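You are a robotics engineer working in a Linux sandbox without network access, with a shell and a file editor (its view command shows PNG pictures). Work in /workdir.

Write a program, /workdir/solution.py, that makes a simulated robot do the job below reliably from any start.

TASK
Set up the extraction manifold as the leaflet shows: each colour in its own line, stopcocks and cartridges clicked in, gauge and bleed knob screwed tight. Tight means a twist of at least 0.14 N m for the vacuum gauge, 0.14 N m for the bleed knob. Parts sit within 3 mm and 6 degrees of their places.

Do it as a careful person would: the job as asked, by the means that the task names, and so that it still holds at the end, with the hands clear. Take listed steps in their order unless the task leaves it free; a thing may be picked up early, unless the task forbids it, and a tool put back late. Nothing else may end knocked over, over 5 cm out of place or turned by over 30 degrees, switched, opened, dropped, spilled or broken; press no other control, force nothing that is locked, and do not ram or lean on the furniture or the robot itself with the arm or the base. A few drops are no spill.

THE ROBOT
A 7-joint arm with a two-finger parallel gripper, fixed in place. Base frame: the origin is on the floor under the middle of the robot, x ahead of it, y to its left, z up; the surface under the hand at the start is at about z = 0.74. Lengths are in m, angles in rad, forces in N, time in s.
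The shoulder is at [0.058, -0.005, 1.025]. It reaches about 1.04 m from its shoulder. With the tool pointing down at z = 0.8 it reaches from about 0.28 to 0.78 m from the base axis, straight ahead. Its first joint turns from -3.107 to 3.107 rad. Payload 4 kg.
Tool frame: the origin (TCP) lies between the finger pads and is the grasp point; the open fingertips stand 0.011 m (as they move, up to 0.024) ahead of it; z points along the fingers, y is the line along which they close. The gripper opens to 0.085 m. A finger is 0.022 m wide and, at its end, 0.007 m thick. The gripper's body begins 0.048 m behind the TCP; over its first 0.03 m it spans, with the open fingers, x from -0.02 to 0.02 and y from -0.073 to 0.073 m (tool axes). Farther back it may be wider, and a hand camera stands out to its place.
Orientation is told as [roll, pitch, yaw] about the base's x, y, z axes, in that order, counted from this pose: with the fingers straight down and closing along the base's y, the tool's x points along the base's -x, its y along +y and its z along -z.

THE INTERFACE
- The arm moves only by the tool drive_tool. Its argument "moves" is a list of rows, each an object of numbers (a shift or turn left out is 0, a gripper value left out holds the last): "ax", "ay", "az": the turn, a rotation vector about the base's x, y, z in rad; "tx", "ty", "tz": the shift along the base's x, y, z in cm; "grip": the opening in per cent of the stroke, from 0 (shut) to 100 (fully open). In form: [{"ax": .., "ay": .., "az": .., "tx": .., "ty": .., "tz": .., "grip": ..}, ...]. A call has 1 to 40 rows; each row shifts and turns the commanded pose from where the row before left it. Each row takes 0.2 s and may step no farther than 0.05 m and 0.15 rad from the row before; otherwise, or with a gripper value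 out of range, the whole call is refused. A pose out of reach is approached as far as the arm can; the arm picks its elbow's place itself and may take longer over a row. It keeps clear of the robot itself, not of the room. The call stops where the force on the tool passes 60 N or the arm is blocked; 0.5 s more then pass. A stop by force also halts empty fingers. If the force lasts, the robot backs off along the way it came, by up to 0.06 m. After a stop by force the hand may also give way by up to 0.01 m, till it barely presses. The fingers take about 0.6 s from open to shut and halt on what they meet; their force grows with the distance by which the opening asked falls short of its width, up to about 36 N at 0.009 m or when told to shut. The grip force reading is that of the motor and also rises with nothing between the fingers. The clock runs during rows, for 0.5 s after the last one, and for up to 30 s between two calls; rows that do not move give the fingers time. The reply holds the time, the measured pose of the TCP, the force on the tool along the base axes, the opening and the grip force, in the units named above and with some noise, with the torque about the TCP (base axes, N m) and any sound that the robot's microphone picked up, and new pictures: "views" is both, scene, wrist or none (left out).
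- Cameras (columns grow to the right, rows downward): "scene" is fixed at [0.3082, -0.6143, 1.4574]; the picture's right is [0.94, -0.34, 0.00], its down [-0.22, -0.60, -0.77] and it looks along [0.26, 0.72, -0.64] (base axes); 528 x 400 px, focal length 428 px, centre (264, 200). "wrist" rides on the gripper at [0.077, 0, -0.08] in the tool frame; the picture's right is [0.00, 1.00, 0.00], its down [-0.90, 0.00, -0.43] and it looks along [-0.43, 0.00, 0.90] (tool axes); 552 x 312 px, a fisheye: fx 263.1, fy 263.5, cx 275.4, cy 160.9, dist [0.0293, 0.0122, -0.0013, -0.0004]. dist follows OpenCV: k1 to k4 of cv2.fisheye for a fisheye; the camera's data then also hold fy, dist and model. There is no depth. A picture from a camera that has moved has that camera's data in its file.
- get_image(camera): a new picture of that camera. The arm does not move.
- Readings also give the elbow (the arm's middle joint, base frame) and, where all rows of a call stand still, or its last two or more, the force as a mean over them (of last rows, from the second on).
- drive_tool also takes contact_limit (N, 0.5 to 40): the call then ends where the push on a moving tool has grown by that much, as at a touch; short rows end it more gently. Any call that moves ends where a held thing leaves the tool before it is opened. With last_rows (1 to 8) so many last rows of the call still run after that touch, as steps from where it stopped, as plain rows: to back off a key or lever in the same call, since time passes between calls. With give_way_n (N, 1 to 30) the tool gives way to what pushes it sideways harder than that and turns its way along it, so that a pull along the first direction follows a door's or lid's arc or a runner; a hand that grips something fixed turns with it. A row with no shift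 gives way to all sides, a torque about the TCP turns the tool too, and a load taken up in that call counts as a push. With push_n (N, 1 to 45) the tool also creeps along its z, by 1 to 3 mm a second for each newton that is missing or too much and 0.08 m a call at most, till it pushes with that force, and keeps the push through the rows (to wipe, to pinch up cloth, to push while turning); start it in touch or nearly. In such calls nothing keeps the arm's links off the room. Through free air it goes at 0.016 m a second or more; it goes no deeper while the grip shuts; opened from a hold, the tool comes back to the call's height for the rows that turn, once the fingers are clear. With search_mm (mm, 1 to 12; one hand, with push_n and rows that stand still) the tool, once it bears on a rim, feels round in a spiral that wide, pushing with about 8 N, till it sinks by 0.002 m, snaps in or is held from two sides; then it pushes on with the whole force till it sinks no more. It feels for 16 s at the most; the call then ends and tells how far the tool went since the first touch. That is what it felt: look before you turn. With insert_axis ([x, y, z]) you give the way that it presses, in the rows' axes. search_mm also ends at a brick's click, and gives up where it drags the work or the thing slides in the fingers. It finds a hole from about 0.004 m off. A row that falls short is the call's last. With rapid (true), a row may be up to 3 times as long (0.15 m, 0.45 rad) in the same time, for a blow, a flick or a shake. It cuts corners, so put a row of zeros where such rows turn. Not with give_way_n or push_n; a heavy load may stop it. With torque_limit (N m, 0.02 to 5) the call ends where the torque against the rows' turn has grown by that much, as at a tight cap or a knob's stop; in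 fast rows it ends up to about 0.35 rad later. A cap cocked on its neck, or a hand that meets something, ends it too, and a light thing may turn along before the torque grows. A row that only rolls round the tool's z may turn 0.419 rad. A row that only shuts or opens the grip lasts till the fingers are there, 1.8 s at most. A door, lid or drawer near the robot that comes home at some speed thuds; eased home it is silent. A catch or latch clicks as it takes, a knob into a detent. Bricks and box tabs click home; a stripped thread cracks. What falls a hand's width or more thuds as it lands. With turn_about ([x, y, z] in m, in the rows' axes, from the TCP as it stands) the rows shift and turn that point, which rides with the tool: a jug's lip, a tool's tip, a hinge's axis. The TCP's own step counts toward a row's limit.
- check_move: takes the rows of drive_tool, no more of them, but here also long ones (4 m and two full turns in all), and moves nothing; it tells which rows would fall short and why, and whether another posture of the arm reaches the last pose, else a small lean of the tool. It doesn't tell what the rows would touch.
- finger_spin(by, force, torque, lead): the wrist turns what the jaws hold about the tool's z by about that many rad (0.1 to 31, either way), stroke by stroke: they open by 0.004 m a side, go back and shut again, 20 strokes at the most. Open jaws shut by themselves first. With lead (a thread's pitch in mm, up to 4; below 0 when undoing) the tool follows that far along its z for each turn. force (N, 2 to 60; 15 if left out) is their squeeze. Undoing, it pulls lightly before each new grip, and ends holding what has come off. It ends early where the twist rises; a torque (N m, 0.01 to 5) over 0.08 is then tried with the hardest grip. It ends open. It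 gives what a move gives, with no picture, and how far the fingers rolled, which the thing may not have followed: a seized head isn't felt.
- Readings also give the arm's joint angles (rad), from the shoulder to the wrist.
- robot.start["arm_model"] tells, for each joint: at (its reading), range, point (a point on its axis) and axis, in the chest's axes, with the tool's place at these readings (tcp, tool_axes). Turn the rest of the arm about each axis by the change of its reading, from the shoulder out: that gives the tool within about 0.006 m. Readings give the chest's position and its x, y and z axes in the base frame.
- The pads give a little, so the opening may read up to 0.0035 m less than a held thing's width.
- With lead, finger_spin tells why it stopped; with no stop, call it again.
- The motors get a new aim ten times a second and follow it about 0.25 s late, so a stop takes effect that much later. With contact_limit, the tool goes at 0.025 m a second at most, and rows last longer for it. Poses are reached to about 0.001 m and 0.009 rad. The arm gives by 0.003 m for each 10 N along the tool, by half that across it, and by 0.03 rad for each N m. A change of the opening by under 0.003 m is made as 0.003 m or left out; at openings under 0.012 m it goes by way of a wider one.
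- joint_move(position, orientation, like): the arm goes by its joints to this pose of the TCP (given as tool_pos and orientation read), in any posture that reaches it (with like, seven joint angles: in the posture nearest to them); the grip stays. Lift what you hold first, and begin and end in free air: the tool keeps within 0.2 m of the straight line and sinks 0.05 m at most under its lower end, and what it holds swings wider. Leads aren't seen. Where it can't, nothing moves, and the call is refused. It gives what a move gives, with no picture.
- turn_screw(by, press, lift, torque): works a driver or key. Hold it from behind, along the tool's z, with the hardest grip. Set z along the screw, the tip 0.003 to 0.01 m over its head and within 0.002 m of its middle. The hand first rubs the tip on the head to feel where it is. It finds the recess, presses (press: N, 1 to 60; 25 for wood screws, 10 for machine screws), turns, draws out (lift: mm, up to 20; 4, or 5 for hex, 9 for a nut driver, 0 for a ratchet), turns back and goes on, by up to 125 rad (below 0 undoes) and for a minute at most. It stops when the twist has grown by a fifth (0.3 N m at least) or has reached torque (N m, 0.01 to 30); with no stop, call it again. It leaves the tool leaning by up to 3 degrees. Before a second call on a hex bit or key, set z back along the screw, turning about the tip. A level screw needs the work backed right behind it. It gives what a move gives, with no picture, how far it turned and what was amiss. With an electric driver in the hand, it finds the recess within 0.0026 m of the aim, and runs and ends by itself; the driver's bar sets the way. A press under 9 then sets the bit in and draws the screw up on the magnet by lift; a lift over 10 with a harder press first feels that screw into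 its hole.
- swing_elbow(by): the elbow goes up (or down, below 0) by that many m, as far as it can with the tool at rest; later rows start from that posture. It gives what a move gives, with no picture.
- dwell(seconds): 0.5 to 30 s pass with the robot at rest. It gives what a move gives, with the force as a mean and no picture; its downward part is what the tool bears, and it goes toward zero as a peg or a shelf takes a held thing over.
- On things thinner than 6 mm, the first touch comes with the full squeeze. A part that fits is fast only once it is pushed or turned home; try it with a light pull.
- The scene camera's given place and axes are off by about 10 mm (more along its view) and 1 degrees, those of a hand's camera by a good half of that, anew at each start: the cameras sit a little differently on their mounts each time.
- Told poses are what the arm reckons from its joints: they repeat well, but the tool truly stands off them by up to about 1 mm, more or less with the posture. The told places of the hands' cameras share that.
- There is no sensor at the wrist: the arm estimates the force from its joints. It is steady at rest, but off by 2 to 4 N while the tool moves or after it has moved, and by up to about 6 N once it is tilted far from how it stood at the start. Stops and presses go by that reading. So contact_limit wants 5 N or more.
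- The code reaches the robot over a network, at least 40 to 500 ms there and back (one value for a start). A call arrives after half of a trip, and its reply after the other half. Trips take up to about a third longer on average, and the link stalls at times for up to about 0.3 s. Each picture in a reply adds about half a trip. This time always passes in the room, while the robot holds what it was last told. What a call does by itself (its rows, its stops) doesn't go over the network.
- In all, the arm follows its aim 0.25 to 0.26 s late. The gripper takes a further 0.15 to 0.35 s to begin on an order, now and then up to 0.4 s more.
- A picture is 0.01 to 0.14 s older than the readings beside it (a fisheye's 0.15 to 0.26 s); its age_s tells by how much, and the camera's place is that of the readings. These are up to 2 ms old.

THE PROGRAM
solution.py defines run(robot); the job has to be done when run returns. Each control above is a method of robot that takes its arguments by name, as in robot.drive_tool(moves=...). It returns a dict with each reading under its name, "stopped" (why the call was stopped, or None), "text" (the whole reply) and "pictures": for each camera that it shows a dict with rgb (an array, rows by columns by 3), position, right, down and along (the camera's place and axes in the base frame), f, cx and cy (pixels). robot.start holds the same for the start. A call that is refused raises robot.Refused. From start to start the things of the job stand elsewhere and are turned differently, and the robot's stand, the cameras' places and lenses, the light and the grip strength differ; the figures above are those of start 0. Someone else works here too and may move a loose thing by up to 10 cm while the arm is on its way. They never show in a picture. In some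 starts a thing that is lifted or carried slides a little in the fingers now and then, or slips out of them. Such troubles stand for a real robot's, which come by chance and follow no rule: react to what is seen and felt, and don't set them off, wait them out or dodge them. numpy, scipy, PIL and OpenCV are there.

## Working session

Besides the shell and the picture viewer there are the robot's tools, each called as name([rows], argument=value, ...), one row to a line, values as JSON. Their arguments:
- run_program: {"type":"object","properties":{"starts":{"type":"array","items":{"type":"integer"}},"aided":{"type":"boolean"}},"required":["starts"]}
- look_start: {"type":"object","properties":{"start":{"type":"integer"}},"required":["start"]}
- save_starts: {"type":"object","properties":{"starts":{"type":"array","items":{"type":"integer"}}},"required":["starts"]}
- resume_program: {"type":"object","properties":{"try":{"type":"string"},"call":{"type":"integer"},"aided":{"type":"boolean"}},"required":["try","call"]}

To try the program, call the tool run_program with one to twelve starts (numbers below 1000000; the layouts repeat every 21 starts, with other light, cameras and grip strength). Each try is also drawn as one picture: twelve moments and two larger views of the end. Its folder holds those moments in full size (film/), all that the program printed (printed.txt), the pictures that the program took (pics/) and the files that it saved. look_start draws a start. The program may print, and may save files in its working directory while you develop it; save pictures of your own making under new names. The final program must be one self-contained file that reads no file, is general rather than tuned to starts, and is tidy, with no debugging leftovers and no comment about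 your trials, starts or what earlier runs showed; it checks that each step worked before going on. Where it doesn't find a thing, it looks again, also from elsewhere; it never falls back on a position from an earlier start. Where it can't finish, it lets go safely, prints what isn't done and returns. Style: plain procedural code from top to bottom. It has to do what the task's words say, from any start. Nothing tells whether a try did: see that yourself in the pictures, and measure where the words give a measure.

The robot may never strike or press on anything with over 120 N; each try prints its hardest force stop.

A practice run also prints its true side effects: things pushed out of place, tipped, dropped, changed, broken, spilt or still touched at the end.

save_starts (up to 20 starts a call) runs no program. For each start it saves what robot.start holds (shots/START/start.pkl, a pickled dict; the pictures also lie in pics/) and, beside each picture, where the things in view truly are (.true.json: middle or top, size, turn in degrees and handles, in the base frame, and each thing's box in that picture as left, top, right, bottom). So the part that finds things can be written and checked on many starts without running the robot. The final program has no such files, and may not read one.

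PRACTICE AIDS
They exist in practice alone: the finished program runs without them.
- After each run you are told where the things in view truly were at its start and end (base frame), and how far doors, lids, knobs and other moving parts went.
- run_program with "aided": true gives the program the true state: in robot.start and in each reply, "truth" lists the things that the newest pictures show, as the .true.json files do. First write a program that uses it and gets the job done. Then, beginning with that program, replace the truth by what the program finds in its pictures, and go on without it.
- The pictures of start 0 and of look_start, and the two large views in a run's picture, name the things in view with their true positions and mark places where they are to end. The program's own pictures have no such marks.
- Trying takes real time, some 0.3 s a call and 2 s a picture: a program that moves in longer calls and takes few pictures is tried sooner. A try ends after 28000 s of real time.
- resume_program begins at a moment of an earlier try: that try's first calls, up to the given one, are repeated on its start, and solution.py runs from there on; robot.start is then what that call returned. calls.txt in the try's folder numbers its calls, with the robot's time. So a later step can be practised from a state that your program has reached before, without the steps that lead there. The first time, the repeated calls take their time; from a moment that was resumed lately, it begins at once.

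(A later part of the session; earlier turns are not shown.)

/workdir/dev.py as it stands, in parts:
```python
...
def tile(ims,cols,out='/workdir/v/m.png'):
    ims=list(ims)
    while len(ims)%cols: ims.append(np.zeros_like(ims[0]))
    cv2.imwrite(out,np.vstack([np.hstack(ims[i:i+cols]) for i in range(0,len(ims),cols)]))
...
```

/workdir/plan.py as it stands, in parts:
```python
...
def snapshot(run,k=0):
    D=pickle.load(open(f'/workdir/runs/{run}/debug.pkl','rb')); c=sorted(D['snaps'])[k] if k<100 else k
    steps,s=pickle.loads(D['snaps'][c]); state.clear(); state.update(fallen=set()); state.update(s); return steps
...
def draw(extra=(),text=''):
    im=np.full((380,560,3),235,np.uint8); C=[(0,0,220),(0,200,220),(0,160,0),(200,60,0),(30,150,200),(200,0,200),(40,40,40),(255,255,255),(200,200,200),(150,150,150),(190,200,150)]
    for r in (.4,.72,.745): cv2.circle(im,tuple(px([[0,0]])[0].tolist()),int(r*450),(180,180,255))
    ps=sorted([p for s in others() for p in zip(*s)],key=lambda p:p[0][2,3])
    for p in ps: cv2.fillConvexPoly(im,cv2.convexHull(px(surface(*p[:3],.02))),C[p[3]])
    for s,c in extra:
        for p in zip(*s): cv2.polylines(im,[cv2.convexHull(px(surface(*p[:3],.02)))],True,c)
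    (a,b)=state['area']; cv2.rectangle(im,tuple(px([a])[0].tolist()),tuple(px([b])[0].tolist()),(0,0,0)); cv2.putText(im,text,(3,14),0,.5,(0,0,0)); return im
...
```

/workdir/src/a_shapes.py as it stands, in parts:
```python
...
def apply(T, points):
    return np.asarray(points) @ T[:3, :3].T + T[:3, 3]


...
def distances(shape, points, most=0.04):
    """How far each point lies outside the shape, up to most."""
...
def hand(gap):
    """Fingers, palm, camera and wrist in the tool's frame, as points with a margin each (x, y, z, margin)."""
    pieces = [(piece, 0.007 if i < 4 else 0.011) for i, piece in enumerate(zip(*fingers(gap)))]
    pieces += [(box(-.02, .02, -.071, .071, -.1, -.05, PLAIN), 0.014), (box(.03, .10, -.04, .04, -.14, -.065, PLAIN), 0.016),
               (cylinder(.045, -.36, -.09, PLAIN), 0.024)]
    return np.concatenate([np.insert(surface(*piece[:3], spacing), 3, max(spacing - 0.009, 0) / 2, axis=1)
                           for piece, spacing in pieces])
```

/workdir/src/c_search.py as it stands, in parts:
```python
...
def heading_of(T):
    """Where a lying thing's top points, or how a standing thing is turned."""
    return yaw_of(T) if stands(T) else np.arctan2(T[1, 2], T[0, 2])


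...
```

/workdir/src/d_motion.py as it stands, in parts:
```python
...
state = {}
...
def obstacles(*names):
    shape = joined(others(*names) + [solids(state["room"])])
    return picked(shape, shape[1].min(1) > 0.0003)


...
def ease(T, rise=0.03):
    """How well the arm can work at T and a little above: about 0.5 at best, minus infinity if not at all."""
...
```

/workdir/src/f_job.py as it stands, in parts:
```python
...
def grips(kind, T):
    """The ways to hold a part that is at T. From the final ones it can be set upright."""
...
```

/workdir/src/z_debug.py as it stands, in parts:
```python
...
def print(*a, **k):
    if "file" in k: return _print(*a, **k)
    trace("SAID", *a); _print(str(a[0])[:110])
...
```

run_program(starts=[9,5,10,17,13,14,15,16,7,8,11,22], aided=true)

```text
start 9: the program ran to its end; ended at 2141 s after 869 calls; force stops 0; side effects: none; picture: runs/030_start9/film.png
truly, at the start (base frame, m): glass vacuum chamber middle [0.6, 0.111, 0.794], turned -86.0 degrees; tube carrier middle [0.461, 0.4, 0.783], turned 119.0 degrees; chamber lid middle [0.363, 0.16, 0.76], turned 83.0 degrees; collection tube middle [0.7, 0.367, 0.784], turned -74.0 degrees; sample cup middle [0.472, 0.211, 0.764], turned -10.0 degrees; collection tube middle [0.675, 0.456, 0.784], turned -74.0 degrees; sample cup middle [0.466, 0.029, 0.764], turned 34.0 degrees; collection tube middle [0.712, 0.323, 0.784], turned -74.0 degrees; sample cup middle [0.654, -0.189, 0.764], turned -175.0 degrees; collection tube middle [0.687, 0.412, 0.784], turned -74.0 degrees; sample cup middle [0.415, -0.15, 0.764], turned -173.0 degrees; stopcock middle [0.416, -0.067, 0.746], turned 155.0 degrees; sorbent cartridge middle [0.666, 0.31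, 0.779], turned -74.0 degrees; stopcock middle [0.486, -0.052, 0.746], turned 76.0 degrees; sorbent cartridge middle [0.654, 0.354, 0.779], turned -74.0 degrees; stopcock middle [0.656, -0.259, 0.746], turned 91.0 degrees
truly, at the end (base frame, m): glass vacuum chamber middle [0.6, 0.111, 0.794], turned -86.0 degrees; tube carrier middle [0.589, 0.14, 0.794], turned -86.0 degrees; chamber lid middle [0.589, 0.142, 0.861], turned -86.0 degrees; collection tube middle [0.585, 0.212, 0.797], turned 4.0 degrees; sample cup middle [0.585, 0.214, 0.969], turned -156.0 degrees; sample cup middle [0.587, 0.174, 0.969], turned -127.0 degrees; collection tube middle [0.592, 0.109, 0.797], turned -11.0 degrees; sample cup middle [0.592, 0.111, 0.969], turned 169.0 degrees; collection tube middle [0.594, 0.068, 0.797], turned -11.0 degrees; sample cup middle [0.595, 0.07, 0.969], turned -64.0 degrees; stopcock middle [0.581, 0.213, 0.879], turned -86.0 degrees; sorbent cartridge middle [0.585, 0.214, 0.924], turned -129.0 degrees; stopcock middle [0.584, 0.173, 0.879], turned -86.0 degrees; sorbent cartridge middle [0.587, 0.174, 0.924], turned -83.0 degrees; stopcock middle [0.588, 0.109, 0.879], turned -86.0 degrees; sorbent cartridge middle [0.592, 0.11, 0.924], turned -70.0 degrees
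The manifold is set up.

start 5: the program ran to its end; ended at 2181 s after 826 calls; force stops 0; side effects: none; picture: runs/030_start5/film.png
truly, at the start (base frame, m): glass vacuum chamber middle [0.609, 0.083, 0.794], turned 85.0 degrees; tube carrier middle [0.426, 0.342, 0.783], turned 135.0 degrees; chamber lid middle [0.35, 0.096, 0.76], turned -103.0 degrees; collection tube middle [0.694, 0.357, 0.784], turned -77.0 degrees; sample cup middle [0.487, -0.114, 0.764], turned -179.0 degrees; collection tube middle [0.674, 0.447, 0.784], turned -77.0 degrees; sample cup middle [0.646, -0.375, 0.764], turned 21.0 degrees; collection tube middle [0.704, 0.312, 0.784], turned -77.0 degrees; sample cup middle [0.687, -0.248, 0.754], turned -65.0 degrees; collection tube middle [0.684, 0.402, 0.784], turned -77.0 degrees; sample cup middle [0.488, -0.274, 0.764], turned 106.0 degrees; stopcock middle [0.461, -0.189, 0.746], turned -66.0 degrees; sorbent cartridge middle [0.657, 0.302, 0.779], turned -77.0 degrees; stopcock middle [0.421, -0.084, 0.75], turned 85.0 degrees; sorbent cartridge middle [0.647, 0.347, 0.779], turned -77.0 degrees; stopcock middle [0.379, -0.076, 0.75], turned 124.0 degrees
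truly, at the end (base frame, m): glass vacuum chamber middle [0.609, 0.083, 0.794], turned 85.0 degrees; tube carrier middle [0.614, 0.051, 0.794], turned 85.0 degrees; chamber lid middle [0.616, 0.051, 0.861], turned 85.0 degrees; collection tube middle [0.608, -0.021, 0.797], turned 175.0 degrees; sample cup middle [0.611, -0.02, 0.969], turned -169.0 degrees; sample cup middle [0.619, 0.084, 0.969], turned 90.0 degrees; sample cup middle [0.624, 0.123, 0.969], turned -128.0 degrees; sample cup middle [0.614, 0.019, 0.969], turned -139.0 degrees; stopcock middle [0.614, -0.021, 0.879], turned 85.0 degrees; sorbent cartridge middle [0.61, -0.02, 0.924], turned -142.0 degrees; stopcock middle [0.617, 0.019, 0.879], turned 85.0 degrees; sorbent cartridge middle [0.614, 0.019, 0.924], turned -83.0 degrees; stopcock middle [0.623, 0.083, 0.879], turned 85.0 degrees; sorbent cartridge middle [0.619, 0.083, 0.924], turned -80.0 degrees; stopcock middle [0.626, 0.123, 0.879], turned 84.0 degrees; sorbent cartridge middle [0.623, 0.123, 0.924], turned -35.0 degrees
The manifold is set up.

start 10: the program ran to its end; ended at 2026 s after 859 calls; force stops 0; side effects: none; picture: runs/030_start10/film.png
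truly, at the start (base frame, m): glass vacuum chamber middle [0.578, 0.138, 0.794], turned -91.0 degrees; tube carrier middle [0.463, 0.468, 0.783], turned 60.0 degrees; chamber lid middle [0.449, 0.225, 0.76], turned -91.0 degrees; collection tube middle [0.674, 0.409, 0.784], turned -88.0 degrees; sample cup middle [0.475, -0.239, 0.764], turned 13.0 degrees; collection tube middle [0.671, 0.501, 0.784], turned -88.0 degrees; sample cup middle [0.617, -0.011, 0.754], turned -180.0 degrees; collection tube middle [0.675, 0.363, 0.784], turned -88.0 degrees; sample cup middle [0.471, -0.173, 0.764], turned -90.0 degrees; collection tube middle [0.672, 0.455, 0.784], turned -88.0 degrees; sample cup middle [0.504, -0.087, 0.764], turned 128.0 degrees; stopcock middle [0.341, 0.078, 0.746], turned -148.0 degrees; sorbent cartridge middle [0.627, 0.362, 0.779], turned -88.0 degrees; stopcock middle [0.495, -0.315, 0.746], turned -149.0 degrees; sorbent cartridge middle [0.626, 0.408, 0.779], turned -88.0 degrees; stopcock middle [0.672, 0.063, 0.746], turned 101.0 degrees
truly, at the end (base frame, m): glass vacuum chamber middle [0.537, 0.149, 0.794], turned -93.0 degrees; tube carrier middle [0.53, 0.181, 0.794], turned -93.0 degrees; chamber lid middle [0.531, 0.18, 0.861], turned -93.0 degrees; sample cup middle [0.532, 0.213, 0.969], turned 116.0 degrees; sample cup middle [0.526, 0.109, 0.969], turned -90.0 degrees; sample cup middle [0.535, 0.253, 0.969], turned -33.0 degrees; sample cup middle [0.53, 0.149, 0.969], turned 154.0 degrees; stopcock middle [0.531, 0.252, 0.879], turned -93.0 degrees; sorbent cartridge middle [0.535, 0.252, 0.924], turned -122.0 degrees; stopcock middle [0.529, 0.212, 0.879], turned -93.0 degrees; sorbent cartridge middle [0.532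, 0.212, 0.924], turned -65.0 degrees; stopcock middle [0.526, 0.148, 0.879], turned -92.0 degrees; sorbent cartridge middle [0.53, 0.149, 0.924], turned -154.0 degrees; stopcock middle [0.523, 0.108, 0.879], turned -93.0 degrees; sorbent cartridge middle [0.527, 0.108, 0.924], turned -81.0 degrees; vacuum gauge middle [0.553, 0.019, 0.836], turned 22.0 degrees
The manifold is set up.

start 17: the program ran to its end; ended at 374 s after 146 calls; force stops 0; side effects: none; picture: runs/030_start17/film.png
truly, at the start (base frame, m): glass vacuum chamber middle [0.589, -0.122, 0.794], turned -90.0 degrees; tube carrier middle [0.55, 0.177, 0.783], turned 107.0 degrees; chamber lid middle [0.383, -0.218, 0.76], turned 154.0 degrees; collection tube middle [0.739, 0.133, 0.784], turned -116.0 degrees; sample cup middle [0.696, -0.112, 0.764], turned -166.0 degrees; collection tube middle [0.779, 0.215, 0.784], turned -116.0 degrees; sample cup middle [0.666, -0.508, 0.764], turned 67.0 degrees; collection tube middle [0.719, 0.091, 0.784], turned -116.0 degrees; sample cup middle [0.426, -0.518, 0.764], turned -133.0 degrees; collection tube middle [0.759, 0.174, 0.784], turned -116.0 degrees; sample cup middle [0.68, -0.317, 0.764], turned 0.0 degrees; stopcock middle [0.498, -0.401, 0.746], turned -35.0 degrees; sorbent cartridge middle [0.675, 0.112, 0.779], turned -116.0 degrees; stopcock middle [0.609, -0.345, 0.77], turned -74.0 degrees; sorbent cartridge middle [0.695, 0.153, 0.779], turned -116.0 degrees; stopcock middle [0.643, -0.301, 0.746], turned -33.0 degrees
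truly, at the end (base frame, m): glass vacuum chamber middle [0.589, -0.122, 0.794], turned -90.0 degrees; tube carrier middle [0.55, 0.177, 0.783], turned 107.0 degrees; chamber lid middle [0.383, -0.218, 0.76], turned 154.0 degrees; collection tube middle [0.739, 0.133, 0.784], turned -116.0 degrees; sample cup middle [0.696, -0.112, 0.764], turned -166.0 degrees; collection tube middle [0.779, 0.215, 0.784], turned -116.0 degrees; sample cup middle [0.666, -0.508, 0.764], turned 67.0 degrees; collection tube middle [0.719, 0.091, 0.784], turned -116.0 degrees; sample cup middle [0.426, -0.518, 0.764], turned -133.0 degrees; collection tube middle [0.759, 0.174, 0.784], turned -116.0 degrees; sample cup middle [0.68, -0.317, 0.764], turned 0.0 degrees; stopcock middle [0.498, -0.401, 0.746], turned -35.0 degrees; sorbent cartridge middle [0.675, 0.112, 0.779], turned -116.0 degrees; stopcock middle [0.609, -0.345, 0.77], turned -74.0 degrees; sorbent cartridge middle [0.695, 0.153, 0.779], turned -116.0 degrees; stopcock middle [0.643, -0.301, 0.746], turned -33.0 degrees
Stopped at: the stopcock of the yellow line can't be found. Not done: carrier, tube of the red line, tube of t

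start 13: the program ran to its end; ended at 1778 s after 634 calls; force stops 0; side effects: none; picture: runs/030_start13/film.png
truly, at the start (base frame, m): glass vacuum chamber middle [0.589, 0.128, 0.794], turned -90.0 degrees; tube carrier middle [0.432, 0.437, 0.783], turned 145.0 degrees; chamber lid middle [0.447, 0.206, 0.76], turned -94.0 degrees; collection tube middle [0.642, 0.389, 0.784], turned -109.0 degrees; sample cup middle [0.441, -0.068, 0.764], turned 150.0 degrees; collection tube middle [0.671, 0.477, 0.784], turned -109.0 degrees; sample cup middle [0.684, -0.007, 0.764], turned -76.0 degrees; collection tube middle [0.627, 0.346, 0.784], turned -109.0 degrees; sample cup middle [0.56, -0.303, 0.764], turned -55.0 degrees; collection tube middle [0.656, 0.433, 0.784], turned -109.0 degrees; sample cup middle [0.499, -0.136, 0.764], turned 171.0 degrees; stopcock middle [0.707, -0.124, 0.746], turned 88.0 degrees; sorbent cartridge middle [0.581, 0.361, 0.779], turned -109.0 degrees; stopcock middle [0.694, 0.061, 0.746], turned 34.0 degrees; sorbent cartridge middle [0.596, 0.405, 0.779], turned -109.0 degrees; stopcock middle [0.484, 0.023, 0.746], turned 5.0 degrees
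truly, at the end (base frame, m): glass vacuum chamber middle [0.552, 0.18, 0.794], turned -105.0 degrees; tube carrier middle [0.552, 0.212, 0.794], turned -105.0 degrees; chamber lid middle [0.553, 0.214, 0.861], turned -105.0 degrees; collection tube middle [0.572, 0.281, 0.797], turned -61.0 degrees; sample cup middle [0.441, -0.068, 0.764], turned 150.0 degrees; collection tube middle [0.561, 0.243, 0.797], turned -105.0 degrees; sample cup middle [0.684, -0.007, 0.764], turned -76.0 degrees; collection tube middle [0.544, 0.181, 0.797], turned -90.0 degrees; sample cup middle [0.56, -0.303, 0.764], turned -55.0 degrees; collection tube middle [0.533, 0.142, 0.797], turned -60.0 degrees; sample cup middle [0.499, -0.136, 0.764], turned 171.0 degrees; stopcock middle [0.568, 0.284, 0.879], turned -105.0 degrees; sorbent cartridge middle [0.581, 0.361, 0.779], turned -109.0 degrees; stopcock middle [0.614, 0.054, 0.758], turned 45.0 degrees; sorbent cartridge middle [0.596, 0.405, 0.779], turned -109.0 degrees; stopcock middle [0.484, 0.023, 0.746], turned 5.0 degrees
Stopped at: stopcock of the yellow line: the fingers missed it. Not done: stopcock of the yellow line, stopcoc

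start 14: the program ran to its end; ended at 2583 s after 986 calls; force stops 0; side effects: none; picture: runs/030_start14/film.png
truly, at the start (base frame, m): glass vacuum chamber middle [0.628, -0.003, 0.794], turned -92.0 degrees; tube carrier middle [0.378, 0.236, 0.783], turned 16.0 degrees; chamber lid middle [0.434, -0.015, 0.76], turned -90.0 degrees; collection tube middle [0.621, 0.231, 0.784], turned -96.0 degrees; sample cup middle [0.474, -0.33, 0.764], turned -94.0 degrees; collection tube middle [0.631, 0.323, 0.784], turned -96.0 degrees; sample cup middle [0.526, -0.087, 0.764], turned 93.0 degrees; collection tube middle [0.617, 0.185, 0.784], turned -96.0 degrees; sample cup middle [0.347, -0.159, 0.764], turned -126.0 degrees; collection tube middle [0.626, 0.277, 0.784], turned -96.0 degrees; sample cup middle [0.347, -0.291, 0.764], turned -168.0 degrees; stopcock middle [0.57, -0.362, 0.748], turned -102.0 degrees; sorbent cartridge middle [0.569, 0.191, 0.779], turned -96.0 degrees; stopcock middle [0.649, -0.22, 0.746], turned 111.0 degrees; sorbent cartridge middle [0.574, 0.236, 0.779], turned -96.0 degrees; stopcock middle [0.646, -0.183, 0.746], turned 135.0 degrees
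truly, at the end (base frame, m): glass vacuum chamber middle [0.567, 0.043, 0.794], turned -56.0 degrees; tube carrier middle [0.542, 0.065, 0.794], turned -56.0 degrees; chamber lid middle [0.542, 0.064, 0.861], turned -56.0 degrees; sample cup middle [0.474, -0.33, 0.764], turned -94.0 degrees; sample cup middle [0.526, -0.087, 0.764], turned 93.0 degrees; sample cup middle [0.347, -0.159, 0.764], turned -126.0 degrees; sample cup middle [0.347, -0.291, 0.764], turned -168.0 degrees; stopcock middle [0.342, -0.462, 0.746], turned -104.0 degrees; stopcock middle [0.649, -0.22, 0.746], turned 111.0 degrees; sorbent cartridge middle [0.574, 0.236, 0.779], turned -96.0 degrees; stopcock middle [0.646, -0.183, 0.746], turned 135.0 degrees; sorbent cartridge middle [0.584, 0.328, 0.779], turned -96.0 degrees; stopcock middle [0.431, -0.444, 0.746], turned -96.0 degrees; sorbent cartridge middle [0.579, 0.282, 0.779], turned -96.0 degrees; vacuum gauge middle [0.659, -0.05, 0.836], turned -176.0 degrees; bleed knob middle [0.603, -0.089, 0.835], turned 128.0 degrees
Stopped at: stopcock of the red line: the stopcock of the red line can't be found. Not done: stopcock of the r

start 15: the program ran to its end; ended at 2085 s after 831 calls; force stops 0; side effects: none; picture: runs/030_start15/film.png
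truly, at the start (base frame, m): glass vacuum chamber middle [0.589, 0.079, 0.794], turned -90.0 degrees; tube carrier middle [0.492, 0.371, 0.783], turned 89.0 degrees; chamber lid middle [0.418, 0.088, 0.76], turned -96.0 degrees; collection tube middle [0.683, 0.35, 0.784], turned -70.0 degrees; sample cup middle [0.669, -0.197, 0.764], turned -26.0 degrees; collection tube middle [0.652, 0.436, 0.784], turned -70.0 degrees; sample cup middle [0.345, -0.077, 0.764], turned 59.0 degrees; collection tube middle [0.699, 0.307, 0.784], turned -70.0 degrees; sample cup middle [0.414, -0.194, 0.764], turned 8.0 degrees; collection tube middle [0.667, 0.393, 0.784], turned -70.0 degrees; sample cup middle [0.595, -0.33, 0.754], turned 3.0 degrees; stopcock middle [0.679, 0.109, 0.746], turned -165.0 degrees; sorbent cartridge middle [0.654, 0.29, 0.779], turned -70.0 degrees; stopcock middle [0.505, -0.271, 0.746], turned 9.0 degrees; sorbent cartridge middle [0.638, 0.333, 0.779], turned -70.0 degrees; stopcock middle [0.501, -0.303, 0.746], turned 54.0 degrees
truly, at the end (base frame, m): glass vacuum chamber middle [0.572, 0.08, 0.794], turned -84.0 degrees; tube carrier middle [0.559, 0.112, 0.794], turned -84.0 degrees; chamber lid middle [0.559, 0.111, 0.861], turned -84.0 degrees; sample cup middle [0.551, 0.184, 0.969], turned 54.0 degrees; sample cup middle [0.555, 0.143, 0.969], turned 170.0 degrees; sample cup middle [0.562, 0.08, 0.969], turned 44.0 degrees; sample cup middle [0.567, 0.04, 0.969], turned -147.0 degrees; stopcock middle [0.548, 0.183, 0.879], turned -84.0 degrees; sorbent cartridge middle [0.551, 0.183, 0.924], turned -128.0 degrees; stopcock middle [0.552, 0.143, 0.879], turned -86.0 degrees; sorbent cartridge middle [0.555, 0.143, 0.924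], turned -69.0 degrees; stopcock middle [0.559, 0.079, 0.879], turned -84.0 degrees; sorbent cartridge middle [0.562, 0.08, 0.924], turned -129.0 degrees; stopcock middle [0.563, 0.04, 0.879], turned -84.0 degrees; sorbent cartridge middle [0.567, 0.04, 0.924], turned -161.0 degrees; vacuum gauge middle [0.608, -0.045, 0.836], turned -68.0 degrees
The manifold is set up.

start 16: the program ran to its end; ended at 1699 s after 644 calls; force stops 0; side effects: none; picture: runs/030_start16/film.png
truly, at the start (base frame, m): glass vacuum chamber middle [0.59, 0.061, 0.794], turned -92.0 degrees; tube carrier middle [0.387, 0.322, 0.783], turned 157.0 degrees; chamber lid middle [0.391, 0.027, 0.76], turned 175.0 degrees; collection tube middle [0.661, 0.339, 0.784], turned -62.0 degrees; sample cup middle [0.394, -0.351, 0.764], turned 58.0 degrees; collection tube middle [0.617, 0.42, 0.784], turned -62.0 degrees; sample cup middle [0.58, -0.131, 0.764], turned 16.0 degrees; collection tube middle [0.683, 0.299, 0.784], turned -62.0 degrees; sample cup middle [0.318, -0.133, 0.764], turned 72.0 degrees; collection tube middle [0.639, 0.38, 0.784], turned -62.0 degrees; sample cup middle [0.661, -0.427, 0.764], turned 143.0 degrees; stopcock middle [0.467, -0.341, 0.746], turned 158.0 degrees; sorbent cartridge middle [0.641, 0.276, 0.779], turned -62.0 degrees; stopcock middle [0.462, -0.192, 0.746], turned 77.0 degrees; sorbent cartridge middle [0.619, 0.316, 0.779], turned -62.0 degrees; stopcock middle [0.438, -0.272, 0.746], turned 85.0 degrees
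truly, at the end (base frame, m): glass vacuum chamber middle [0.59, 0.061, 0.794], turned -92.0 degrees; tube carrier middle [0.581, 0.092, 0.794], turned -92.0 degrees; chamber lid middle [0.581, 0.094, 0.861], turned -92.0 degrees; sample cup middle [0.394, -0.351, 0.764], turned 58.0 degrees; sample cup middle [0.58, -0.131, 0.764], turned 16.0 degrees; collection tube middle [0.58, 0.06, 0.797], turned -2.0 degrees; sample cup middle [0.318, -0.133, 0.764], turned 72.0 degrees; collection tube middle [0.579, 0.02, 0.797], turned -2.0 degrees; stopcock middle [0.58, 0.166, 0.879], turned -92.0 degrees; sorbent cartridge middle [0.641, 0.276, 0.779], turned -62.0 degrees; stopcock middle [0.579, 0.126, 0.879], turned -93.0 degrees; sorbent cartridge middle [0.619, 0.316, 0.779], turned -62.0 degrees; stopcock middle [0.435, -0.27, 0.746], turned 81.0 degrees; sorbent cartridge middle [0.575, 0.397, 0.779], turned -62.0 degrees; stopcock middle [0.515, -0.213, 0.746], turned -94.0 degrees; sorbent cartridge middle [0.597, 0.357, 0.779], turned -62.0 degrees
Stopped at: stopcock of the green line: the arm stopped short (None). Not done: stopcock of the green line, st

start 7: the program ran to its end; ended at 2360 s after 868 calls; force stops 0; side effects: none; picture: runs/030_start7/film.png
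truly, at the start (base frame, m): glass vacuum chamber middle [0.597, 0.188, 0.794], turned 82.0 degrees; tube carrier middle [0.399, 0.443, 0.783], turned 7.0 degrees; chamber lid middle [0.45, 0.21, 0.76], turned -90.0 degrees; collection tube middle [0.607, 0.437, 0.784], turned -116.0 degrees; sample cup middle [0.326, -0.047, 0.764], turned 17.0 degrees; collection tube middle [0.648, 0.52, 0.784], turned -116.0 degrees; sample cup middle [0.486, -0.18, 0.764], turned -123.0 degrees; collection tube middle [0.587, 0.396, 0.784], turned -116.0 degrees; sample cup middle [0.514, -0.054, 0.764], turned 66.0 degrees; collection tube middle [0.628, 0.478, 0.784], turned -116.0 degrees; sample cup middle [0.675, -0.081, 0.764], turned 108.0 degrees; stopcock middle [0.549, -0.006, 0.746], turned -133.0 degrees; sorbent cartridge middle [0.544, 0.417, 0.779], turned -116.0 degrees; stopcock middle [0.471, -0.103, 0.746], turned 47.0 degrees; sorbent cartridge middle [0.564, 0.458, 0.779], turned -116.0 degrees; stopcock middle [0.396, 0.052, 0.746], turned 27.0 degrees
truly, at the end (base frame, m): glass vacuum chamber middle [0.59, 0.166, 0.794], turned 106.0 degrees; tube carrier middle [0.606, 0.137, 0.794], turned 106.0 degrees; chamber lid middle [0.607, 0.137, 0.861], turned 106.0 degrees; sample cup middle [0.587, 0.206, 0.969], turned -28.0 degrees; sample cup middle [0.598, 0.168, 0.969], turned -78.0 degrees; sample cup middle [0.615, 0.106, 0.969], turned 6.0 degrees; sample cup middle [0.626, 0.068, 0.969], turned 167.0 degrees; stopcock middle [0.629, 0.069, 0.879], turned 105.0 degrees; sorbent cartridge middle [0.626, 0.068, 0.924], turned -149.0 degrees; stopcock middle [0.619, 0.107, 0.879], turned 106.0 degrees; sorbent cartridge middle [0.615, 0.106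, 0.924], turned 151.0 degrees; stopcock middle [0.601, 0.169, 0.879], turned 105.0 degrees; sorbent cartridge middle [0.598, 0.168, 0.924], turned -149.0 degrees; stopcock middle [0.591, 0.207, 0.879], turned 106.0 degrees; sorbent cartridge middle [0.587, 0.206, 0.924], turned -74.0 degrees; vacuum gauge middle [0.534, 0.284, 0.836], turned -104.0 degrees
The manifold is set up.

start 8: the program ran to its end; ended at 1494 s after 502 calls; force stops 0; side effects: none; picture: runs/030_start8/film.png
truly, at the start (base frame, m): glass vacuum chamber middle [0.644, 0.093, 0.794], turned -91.0 degrees; tube carrier middle [0.474, 0.397, 0.783], turned 142.0 degrees; chamber lid middle [0.421, 0.158, 0.76], turned 45.0 degrees; collection tube middle [0.704, 0.342, 0.784], turned -94.0 degrees; sample cup middle [0.612, -0.379, 0.764], turned -128.0 degrees; collection tube middle [0.711, 0.434, 0.784], turned -94.0 degrees; sample cup middle [0.713, -0.371, 0.764], turned 43.0 degrees; collection tube middle [0.7, 0.296, 0.784], turned -94.0 degrees; sample cup middle [0.509, -0.019, 0.764], turned 16.0 degrees; collection tube middle [0.708, 0.388, 0.784], turned -94.0 degrees; sample cup middle [0.401, -0.221, 0.764], turned 78.0 degrees; stopcock middle [0.655, -0.317, 0.746], turned 64.0 degrees; sorbent cartridge middle [0.653, 0.3, 0.779], turned -94.0 degrees; stopcock middle [0.698, -0.284, 0.746], turned -156.0 degrees; sorbent cartridge middle [0.656, 0.346, 0.779], turned -94.0 degrees; stopcock middle [0.674, -0.107, 0.746], turned -151.0 degrees
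truly, at the end (base frame, m): glass vacuum chamber middle [0.618, 0.112, 0.794], turned -95.0 degrees; tube carrier middle [0.612, 0.143, 0.794], turned -94.0 degrees; chamber lid middle [0.611, 0.143, 0.861], turned -94.0 degrees; sample cup middle [0.612, -0.379, 0.764], turned -128.0 degrees; sample cup middle [0.543, -0.401, 0.764], turned 38.0 degrees; collection tube middle [0.609, 0.112, 0.797], turned 145.0 degrees; sample cup middle [0.509, -0.019, 0.764], turned 16.0 degrees; collection tube middle [0.607, 0.071, 0.797], turned 161.0 degrees; sample cup middle [0.401, -0.221, 0.764], turned 78.0 degrees; stopcock middle [0.613, 0.215, 0.879], turned -94.0 degrees; sorbent cartridge middle [0.653, 0.3, 0.779], turned -94.0 degrees; stopcock middle [0.698, -0.284, 0.746], turned -156.0 degrees; sorbent cartridge middle [0.656, 0.346, 0.779], turned -94.0 degrees; stopcock middle [0.674, -0.107, 0.746], turned -151.0 degrees; sorbent cartridge middle [0.663, 0.438, 0.779], turned -94.0 degrees; stopcock middle [0.546, -0.249, 0.746], turned -123.0 degrees
Stopped at: stopcock of the yellow line: there is no room to take hold of it. Not done: stopcock of the yellow

start 11: the program ran to its end; ended at 111 s after 43 calls; force stops 0; side effects: none; picture: runs/030_start11/film.png
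truly, at the start (base frame, m): glass vacuum chamber middle [0.589, 0.079, 0.794], turned -90.0 degrees; tube carrier middle [0.417, 0.364, 0.783], turned 75.0 degrees; chamber lid middle [0.372, 0.105, 0.76], turned -105.0 degrees; collection tube middle [0.624, 0.339, 0.784], turned -65.0 degrees; sample cup middle [0.37, -0.197, 0.764], turned 39.0 degrees; collection tube middle [0.585, 0.422, 0.784], turned -65.0 degrees; sample cup middle [0.499, -0.091, 0.764], turned 172.0 degrees; collection tube middle [0.644, 0.297, 0.784], turned -65.0 degrees; sample cup middle [0.665, -0.226, 0.764], turned 60.0 degrees; collection tube middle [0.605, 0.38, 0.784], turned -65.0 degrees; sample cup middle [0.621, -0.093, 0.764], turned -156.0 degrees; stopcock middle [0.5, 0.08, 0.746], turned 102.0 degrees; sorbent cartridge middle [0.601, 0.277, 0.779], turned -65.0 degrees; stopcock middle [0.677, -0.042, 0.746], turned -154.0 degrees; sorbent cartridge middle [0.581, 0.318, 0.779], turned -65.0 degrees; stopcock middle [0.448, -0.197, 0.746], turned 77.0 degrees
truly, at the end (base frame, m): glass vacuum chamber middle [0.589, 0.079, 0.794], turned -90.0 degrees; tube carrier middle [0.417, 0.364, 0.783], turned 75.0 degrees; chamber lid middle [0.372, 0.105, 0.76], turned -105.0 degrees; collection tube middle [0.624, 0.339, 0.784], turned -65.0 degrees; sample cup middle [0.37, -0.197, 0.764], turned 39.0 degrees; collection tube middle [0.585, 0.422, 0.784], turned -65.0 degrees; sample cup middle [0.499, -0.091, 0.764], turned 172.0 degrees; collection tube middle [0.644, 0.297, 0.784], turned -65.0 degrees; sample cup middle [0.665, -0.226, 0.764], turned 60.0 degrees; collection tube middle [0.605, 0.38, 0.784], turned -65.0 degrees; sample cup middle [0.621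, -0.093, 0.764], turned -156.0 degrees; stopcock middle [0.5, 0.08, 0.746], turned 102.0 degrees; sorbent cartridge middle [0.601, 0.277, 0.779], turned -65.0 degrees; stopcock middle [0.677, -0.042, 0.746], turned -154.0 degrees; sorbent cartridge middle [0.581, 0.318, 0.779], turned -65.0 degrees; stopcock middle [0.448, -0.197, 0.746], turned 77.0 degrees
Stopped at: the arm stopped short (None). Not done: carrier, tube of the red line, tube of the yellow line, tu

start 22: the program ran to its end; ended at 1426 s after 516 calls; force stops 0; side effects: none; picture: runs/030_start22/film.png
truly, at the start (base frame, m): glass vacuum chamber middle [0.625, 0.134, 0.794], turned 93.0 degrees; tube carrier middle [0.423, 0.336, 0.783], turned 97.0 degrees; chamber lid middle [0.414, 0.141, 0.76], turned 16.0 degrees; collection tube middle [0.671, 0.412, 0.784], turned -79.0 degrees; sample cup middle [0.43, -0.087, 0.764], turned 36.0 degrees; collection tube middle [0.653, 0.502, 0.784], turned -79.0 degrees; sample cup middle [0.516, -0.172, 0.764], turned 167.0 degrees; collection tube middle [0.68, 0.367, 0.784], turned -79.0 degrees; sample cup middle [0.638, -0.277, 0.764], turned -160.0 degrees; collection tube middle [0.662, 0.457, 0.784], turned -79.0 degrees; sample cup middle [0.598, -0.373, 0.764], turned 24.0 degrees; stopcock middle [0.659, -0.029, 0.746], turned 47.0 degrees; sorbent cartridge middle [0.633, 0.358, 0.779], turned -79.0 degrees; stopcock middle [0.534, -0.096, 0.746], turned 26.0 degrees; sorbent cartridge middle [0.624, 0.403, 0.779], turned -79.0 degrees; stopcock middle [0.439, -0.002, 0.746], turned -59.0 degrees
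truly, at the end (base frame, m): glass vacuum chamber middle [0.622, 0.148, 0.794], turned 93.0 degrees; tube carrier middle [0.632, 0.118, 0.794], turned 93.0 degrees; chamber lid middle [0.633, 0.117, 0.861], turned 93.0 degrees; sample cup middle [0.402, -0.185, 0.764], turned -80.0 degrees; sample cup middle [0.462, -0.244, 0.764], turned 79.0 degrees; sample cup middle [0.638, -0.277, 0.764], turned -160.0 degrees; sample cup middle [0.598, -0.373, 0.764], turned 24.0 degrees; stopcock middle [0.64, 0.045, 0.879], turned 93.0 degrees; sorbent cartridge middle [0.633, 0.358, 0.779], turned -79.0 degrees; stopcock middle [0.534, -0.096, 0.746], turned 26.0 degrees; sorbent cartridge middle [0.624, 0.403, 0.779], turned -79.0 degrees; stopcock middle [0.439, -0.002, 0.746], turned -59.0 degrees; sorbent cartridge middle [0.606, 0.493, 0.779], turned -79.0 degrees; stopcock middle [0.523, 0.012, 0.746], turned -90.0 degrees; sorbent cartridge middle [0.615, 0.448, 0.779], turned -79.0 degrees; vacuum gauge middle [0.593, 0.275, 0.836], turned -43.0 degrees
Stopped at: stopcock of the yellow line: there is no room to take hold of it. Not done: stopcock of the yellow
```

```bash
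cd /workdir; for s in 11 17 16 8 22; do python3 lg.py 030_start$s | cut -c1-150; done
```

```text
== 030_start11
41 SAID Stopped at: the arm stopped short (None). Not done: carrier, tube of the red line, tube of the yellow line, tube of the green line, tube of th
refused 0 [43 111s cpu18] END pics 19
== 030_start17
44 seek #18 stopcock1 0.20  at 0.673 -0.420 0.753 -61 T:none
50 confirm #27 stopcock1 0.27 d 3.3,3.4,0.1 r 2.0,0.9,9.7 T:none
50 confirm #28 stopcock1 0.20 d -0.5,-0.6,-0.1 r 0.5,1.2,-20.1 T:none
57 seek #29 stopcock1 0.14 d -11.2,-21.7,-0.8 r 1.3,-5.0,141.7 at 0.665 -0.438 0.753 90 T:none
62 confirm #30 stopcock1 0.10 d -2.1,4.7,0.0 r -1.1,-0.3,-7.7 T:none
87 seek #31 stopcock1 0.04 d 232.6,249.1,-0.1 r -0.2,0.9,33.9 at 0.898 -0.189 0.753 123 T:none
94 confirm #32 stopcock1 0.06 d -2.8,-0.7,-0.0 r -0.1,-0.0,-22.5 T:none
94 seek #33 stopcock1 0.20 d -176.0,-586.6,-0.5 r 0.4,0.5,44.7 at 0.722 -0.776 0.752 168 T:none
100 seek #34 stopcock1 0.19 d -166.6,120.6,0.8 r 0.0,-1.3,-7.3 at 0.555 -0.655 0.753 161 T:none
106 confirm #35 stopcock1 0.06 d -0.8,-1.8,0.0 r 0.1,-0.7,-27.0 T:none
131 seek #36 stopcock1 0.08 d -250.1,959.4,-0.2 r 1.1,0.3,18.7 at 0.305 0.304 0.753 -179 T:none
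131 ROUTE margin -0.057
133 ROUTE margin -0.058
136 confirm #37 stopcock1 0.02 d 2.4,0.3,0.0 r 0.6,-0.0,-1.8 T:none
... 3 more
144 SAID Stopped at: the stopcock of the yellow line can't be found. Not done: carrier, tube of the red line, tube of the yellow line, tube of the gre
refused 0 [146 374s cpu49] END pics 61
== 030_start16
341 grip ('stopcock', 1) (3, True)
383 seat stopcock1 left 6.7 F [-0.8, 1.6, 0.8] touch
435 TROUBLE ('stopcock', 2) the arm stopped short (None)
460 TROUBLE ('stopcock', 2) the arm stopped short (None)
485 TROUBLE ('stopcock', 2) the arm stopped short (None)
510 TROUBLE ('stopcock', 2) the arm stopped short (None)
535 TROUBLE ('stopcock', 2) the arm stopped short (None)
560 TROUBLE ('stopcock', 2) the arm stopped short (None)
585 TROUBLE ('stopcock', 2) the arm stopped short (None)
610 TROUBLE ('stopcock', 2) the arm stopped short (None)
635 TROUBLE ('stopcock', 2) the arm stopped short (None)
641 SAID Stopped at: stopcock of the green line: the arm stopped short (None). Not done: stopcock of the green line, stopcock of the blue line, cartri
refused 1 [643 1699s cpu63] END pics 124
== 030_start8
56 slide 2 [0.64 0.12] -1.585 [0.64 0.14] -1.585 [ 0.02 -0.04  0.11]
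71 slide 2 [0.63 0.13] -1.614 [0.63 0.15] -1.614 [ 0.02 -0.04  0.11]
85 slide 2 [0.63 0.14] -1.642 [0.61 0.14] -1.642 [ 0.02 -0.04  0.11]
321 hold #104 gauge 0.33 d -0.0,-0.0,-0.0 r 0.0,0.0,-0.0
323 hold #106 gauge 0.30 d -0.0,-0.1,-0.5 r -0.0,0.0,0.0
336 grip ('stopcock', 0) (3, True)
413 TROUBLE ('stopcock', 1) there is no room to take hold of it
445 TROUBLE ('stopcock', 1) there is no room to take hold of it
454 TROUBLE ('stopcock', 1) there is no room to take hold of it
463 TROUBLE ('stopcock', 1) there is no room to take hold of it
470 TROUBLE ('stopcock', 1) there is no room to take hold of it
477 TROUBLE ('stopcock', 1) there is no room to take hold of it
484 TROUBLE ('stopcock', 1) there is no room to take hold of it
491 TROUBLE ('stopcock', 1) there is no room to take hold of it
... 2 more
500 SAID Stopped at: stopcock of the yellow line: there is no room to take hold of it. Not done: stopcock of the yellow line, stopcock of the green li
refused 0 [502 1494s cpu63] END pics 117
== 030_start22
56 slide 2 [0.64 0.1 ] 1.636 [0.64 0.12] 1.636 [0.02 0.04 0.11]
279 grip ('gauge',) (76, True)
311 hold #101 gauge 0.34 d -0.0,-0.1,-2.8 r 0.0,-0.0,0.0
313 hold #103 gauge 0.31 d -0.1,-0.1,-2.5 r 0.0,-0.0,0.0
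327 grip ('stopcock', 0) (21, True)
404 TROUBLE ('stopcock', 1) there is no room to take hold of it
434 TROUBLE ('stopcock', 1) there is no room to take hold of it
464 TROUBLE ('stopcock', 1) there is no room to take hold of it
473 TROUBLE ('stopcock', 1) there is no room to take hold of it
482 TROUBLE ('stopcock', 1) there is no room to take hold of it
489 TROUBLE ('stopcock', 1) there is no room to take hold of it
496 TROUBLE ('stopcock', 1) there is no room to take hold of it
503 TROUBLE ('stopcock', 1) there is no room to take hold of it
510 TROUBLE ('stopcock', 1) there is no room to take hold of it
... 1 more
512 SAID Stopped at: stopcock of the yellow line: there is no room to take hold of it. Not done: stopcock of the yellow line, stopcock of the green li
refused 2 [514 1426s cpu66] END pics 117
```

```bash
cd /workdir && python3 lg.py 030_start11 20 45 | tail -5| cut -c1-150; sed -n 38,44p runs/030_start11/calls.txt; python3 lg.py 030_start16 408 462 | cut -c1-150; sed -n 425,437p runs/030_start16/calls.txt | tr '\n' ';'; echo; python3 lg.py 030_start13 | cut -c1-150;  python3 lg.py 030_start14 | cut -c1-150
```

```text
28 seek #7 holder 0.93  at 0.575 -0.217 0.740 -87
32 confirm #8 lid 0.87 d -0.1,-1.6,0.0 r 0.0,0.0,0.0 T:4.8,1.1,0.5 -0.4deg
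32 confirm #9 lid 0.51 d -0.5,-0.2,0.0 r 0.0,0.0,0.1 T:4.3,0.9,0.5 -0.3deg
41 SAID Stopped at: the arm stopped short (None). Not done: carrier, tube of the red line, tube of the yellow line, tube of the green line, tube of th
43 END pics 19
38 104.9 s joint_move
39 106.3 s drive_tool
40 107.0 s drive_tool
41 108.3 s drive_tool
42 109.0 s drive_tool
43 110.8 s drive_tool
408 recheck #124 lid 0.83 d 0.2,0.0,-0.1 r 0.0,0.0,-0.0 T:-0.8,-0.4,0.4 -0.2deg
408 handle #125 stopcock1 1.00 d 0.0,0.0,0.0 r -0.0,0.0,1.6 T:-0.1,-0.4,-0.5 1.5deg
415 HEARD ['heard: snap']
415 push [0.5828, 0.1254, 0.9111] [0.8, -0.1, 5.6] 0.011  stopped in row 17: the force on the tool changed by as much
417 STEP stopcock2
424 confirm #126 stopcock2 0.67 d 0.2,-0.3,0.1 r -3.9,0.5,-0.3 T:0.0,-0.7,-0.1 -0.1deg tilt90
424 confirm #127 stopcock2 0.81 d -0.2,0.1,0.0 r -3.5,0.4,0.2 T:-0.2,-0.7,-0.3 0.0deg tilt90
424 grip ('stopcock', 2) (0, False)
429 recheck #128 stopcock2 0.79 d -0.9,0.2,-0.0 r -0.0,0.0,-0.0 T:-1.1,-0.5,-0.3 0.0deg tilt90
433 grasp stopcock2 gap 0.0112 force 31.000 off [-0.58 -0.08 -0.21]
435 TROUBLE ('stopcock', 2) the arm stopped short (None)
449 confirm #129 stopcock2 0.66 d 0.9,-0.0,0.0 r 4.1,-0.3,-0.4 T:0.7,-0.6,0.1 0.7deg tilt90
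449 confirm #130 stopcock2 0.80 d -0.2,0.1,-0.0 r -4.2,0.3,-0.3 T:0.5,-0.7,-0.1 0.3deg tilt90
449 grip ('stopcock', 2) (0, False)
454 recheck #131 stopcock2 0.79 d -0.8,-0.1,-0.1 r -0.0,0.0,-0.0 T:-0.3,-0.7,-0.2 0.3deg tilt90
458 grasp stopcock2 gap 0.0112 force 30.700 off [-0.   -0.2  -0.61]
460 TROUBLE ('stopcock', 2) the arm stopped short (None)
425 1250.5 s drive_tool;426 1251.6 s drive_tool;427 1263.3 s joint_move;428 1264.3 s drive_tool;429 1265.1 s drive_tool;430 1266.7 s drive_tool;431 1267.5 s drive_tool;432 1269.0 s drive_tool;433 1270.2 s drive_tool;434 1271.8 s drive_tool;435 1274.2 s drive_tool;436 1275.4 s drive_tool;437 1278.5 s drive_tool;
== 030_start13
77 slide 4 [0.58 0.16] -1.572 [0.54 0.22] -1.812 [ 0.02 -0.04  0.11]
91 slide 2 [0.54 0.21] -1.841 [0.56 0.21] -1.841 [ 0.02 -0.04  0.11]
297 STOP stopped in row 3: the held thing left the tool; the commanded pose is now the measured one [1.0, -0.3, -0.6]
297 TROUBLE ('bleed knob',) it slipped out of the fingers
303 grip ('bleed knob',) (2, True)
324 grip ('bleed knob',) (2, True)
344 grip ('bleed knob',) (0, True)
413 hold #119 gauge 0.37 d -0.0,-0.0,-2.7 r 0.0,-0.0,0.0
426 grip ('stopcock', 0) (16, True)
464 hold #127 stopcock0 0.69 d 1.1,3.6,-1.2 r 4.7,-1.7,4.5 T:-0.6,0.2,-0.6 -16.9deg tilt7
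466 hold #129 stopcock0 0.69 d 0.6,4.0,-1.5 r 5.2,-0.6,7.7 T:-0.5,0.1,-0.3 -13.7deg tilt2
502 grip ('stopcock', 1) (4, True)
514 HEARD ['heard: thud']
514 STOP the held thing left the tool; the commanded pose is now the measured one [-0.5, 1.5, 0.5]
... 19 more
631 SAID Stopped at: stopcock of the yellow line: the fingers missed it. Not done: stopcock of the yellow line, stopcock of the green line, stopcock o
refused 1 [633 1778s cpu105] END pics 142
== 030_start14
46 seek #26 cup3 0.26  at 0.387 -0.607 0.754 -156 lying T:none
52 confirm #27 cup3 0.12 d -45.8,-14.5,-0.3 r 1.0,0.4,-177.8 T:none
59 seek #28 cup3 0.28 d 53.5,120.3,-0.2 r -0.6,-0.1,155.6 at 0.440 -0.487 0.754 -1 lying T:none
64 confirm #29 cup3 0.06 d 2.8,3.7,-10.2 r -0.8,-25.0,-1.4 T:none
124 slide 7 [0.62 0.03] -1.597 [0.54 0.07] -0.997 [0.02 0.04 0.11]
356 HEARD ['heard: thud']
356 STOP stopped in row 3: the held thing left the tool; the commanded pose is now the measured one [-1.2, 1.0, 1.4]
356 TROUBLE ('gauge',) it slipped out of the fingers
362 grip ('gauge',) (0, True)
366 recheck #113 gauge 0.24 d -0.7,-0.1,-0.5 r 0.0,-0.0,-0.0
395 hold #118 gauge 0.35 d -0.0,0.0,-0.8 r 0.0,-0.0,-0.0
397 hold #120 gauge 0.35 d -0.1,0.0,0.5 r 0.0,-0.0,-0.0
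408 grip ('stopcock', 0) (19, True)
416 TROUBLE ('stopcock', 0) the arm stopped short (stopped in row 6: the force on the tool changed by as much as was asked; the commanded pose now lie
... 77 more
983 SAID Stopped at: stopcock of the red line: the stopcock of the red line can't be found. Not done: stopcock of the red line, stopcock of the yellow
refused 1 [985 2583s cpu134] END pics 334
```

```bash
cd /workdir && cat > t32.py <<'EOF'
from plan import *
ims=[]
for a in sys.argv[1:]:
    r,k=a.split(':'); st=snapshot(r,int(k)); n=st[0]; there=state['things'][n]; sh=obstacles(n)
    print(r,n,there[:3,3],np.degrees(heading_of(there)))
    out=[]
    for i,w in enumerate(grips(n[0],there)):
        if ease(w.tool,.06)>-np.inf:
            body=hand(round(w.width+.011,3)); d=distances(sh,apply(w.tool,body[:,:3]))-body[:,3]; j=d.argmin()
            out.append('%d:%.0f%s'%(i,d[j]*1000,np.round(body[j,:3]*1000).astype(int).tolist()))
    print('  ',*out[:30])
    ims.append(draw([],r))
tile(ims,2)
EOF
python3 t32.py 030_start8:-1 030_start22:-1 030_start13:-1 030_start14:-1
```

```text
030_start8 ('stopcock', 1) [ 0.7066 -0.3002  0.7468] 113.71969128499305
   0:-8[-11, 20, 12] 1:-8[-11, 20, 12] 2:-7[-11, 16, 18] 3:-7[0, -20, 18] 4:-8[-11, 24, 18] 5:-6[-11, -31, 16] 6:-7[-11, 24, 18] 7:-4[-11, -31, 10] 10:-8[-11, 24, 12] 11:-4[-11, -31, 10] 14:-8[11, -24, 18] 15:-6[11, 31, 16] 18:-7[11, -24, 18] 19:-4[11, 31, 10] 22:-10[86, -40, -65] 23:-4[11, 31, 10]
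030_start22 ('stopcock', 1) [ 0.5242 -0.0831  0.7468] -64.81963146554548
   0:-12[-18, -44, -36] 1:-13[-9, -44, -36] 2:-7[-11, 12, 18] 3:-7[-6, -20, 18] 4:-8[-11, 24, 18] 5:-8[-11, -31, 16] 6:-8[-6, 24, 18] 7:-6[-11, -31, 16] 8:-8[-6, 24, 24] 9:-7[-11, -31, 22] 10:-8[-20, -47, -46] 11:-7[-11, -31, 10] 12:-8[0, 24, 24] 13:-10[18, -56, -38] 14:-8[6, -24, 18] 15:-8[11, 31, 16] 16:-8[6, -24, 24] 17:-7[11, 23, 22] 18:-8[6, -24, 18] 19:-6[11, 31, 16] 20:-8[0, -24, 24] 21:-10[-18, 56, -38] 22:-10[86, -40, -65] 23:-7[11, 31, 10]
030_start13 ('stopcock', 1) [0.6815 0.0732 0.7471] -56.84656883257538
   2:-0[-20, 64, -36] 3:-4[100, -40, -80] 4:8[-20, 68, -36] 5:9[18, -48, -19] 6:-2[-20, 71, -62] 8:-7[100, -40, -125] 9:-2[18, -56, -29] 12:-10[32, -32, -157] 13:-11[18, -48, -29] 14:-3[100, -40, -65] 15:-2[86, 40, -65] 16:10[-11, -24, 24] 17:-2[-18, 48, -29] 18:-4[100, -8, -95] 20:-10[-32, 32, -157] 21:-11[-18, 48, -29]
030_start14 ('stopcock', 0) [ 0.553  -0.3624  0.747 ] -11.620904092337259
   2:-1[11, 20, 12] 3:-1[-11, -20, 12] 4:-8[11, 24, 18] 5:1[-11, 27, 10] 7:1[-11, 27, 10] 8:-7[11, 24, 18] 9:-8[100, -40, -140] 11:-1[-11, 23, 4] 12:-8[58, 24, -65] 14:-8[-11, -24, 18] 15:1[11, -27, 10] 16:-7[-11, -24, 18] 17:-2[11, -23, 22] 19:1[11, -27, 10] 20:-8[-11, -24, 12] 23:-11[86, -40, -65]
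```

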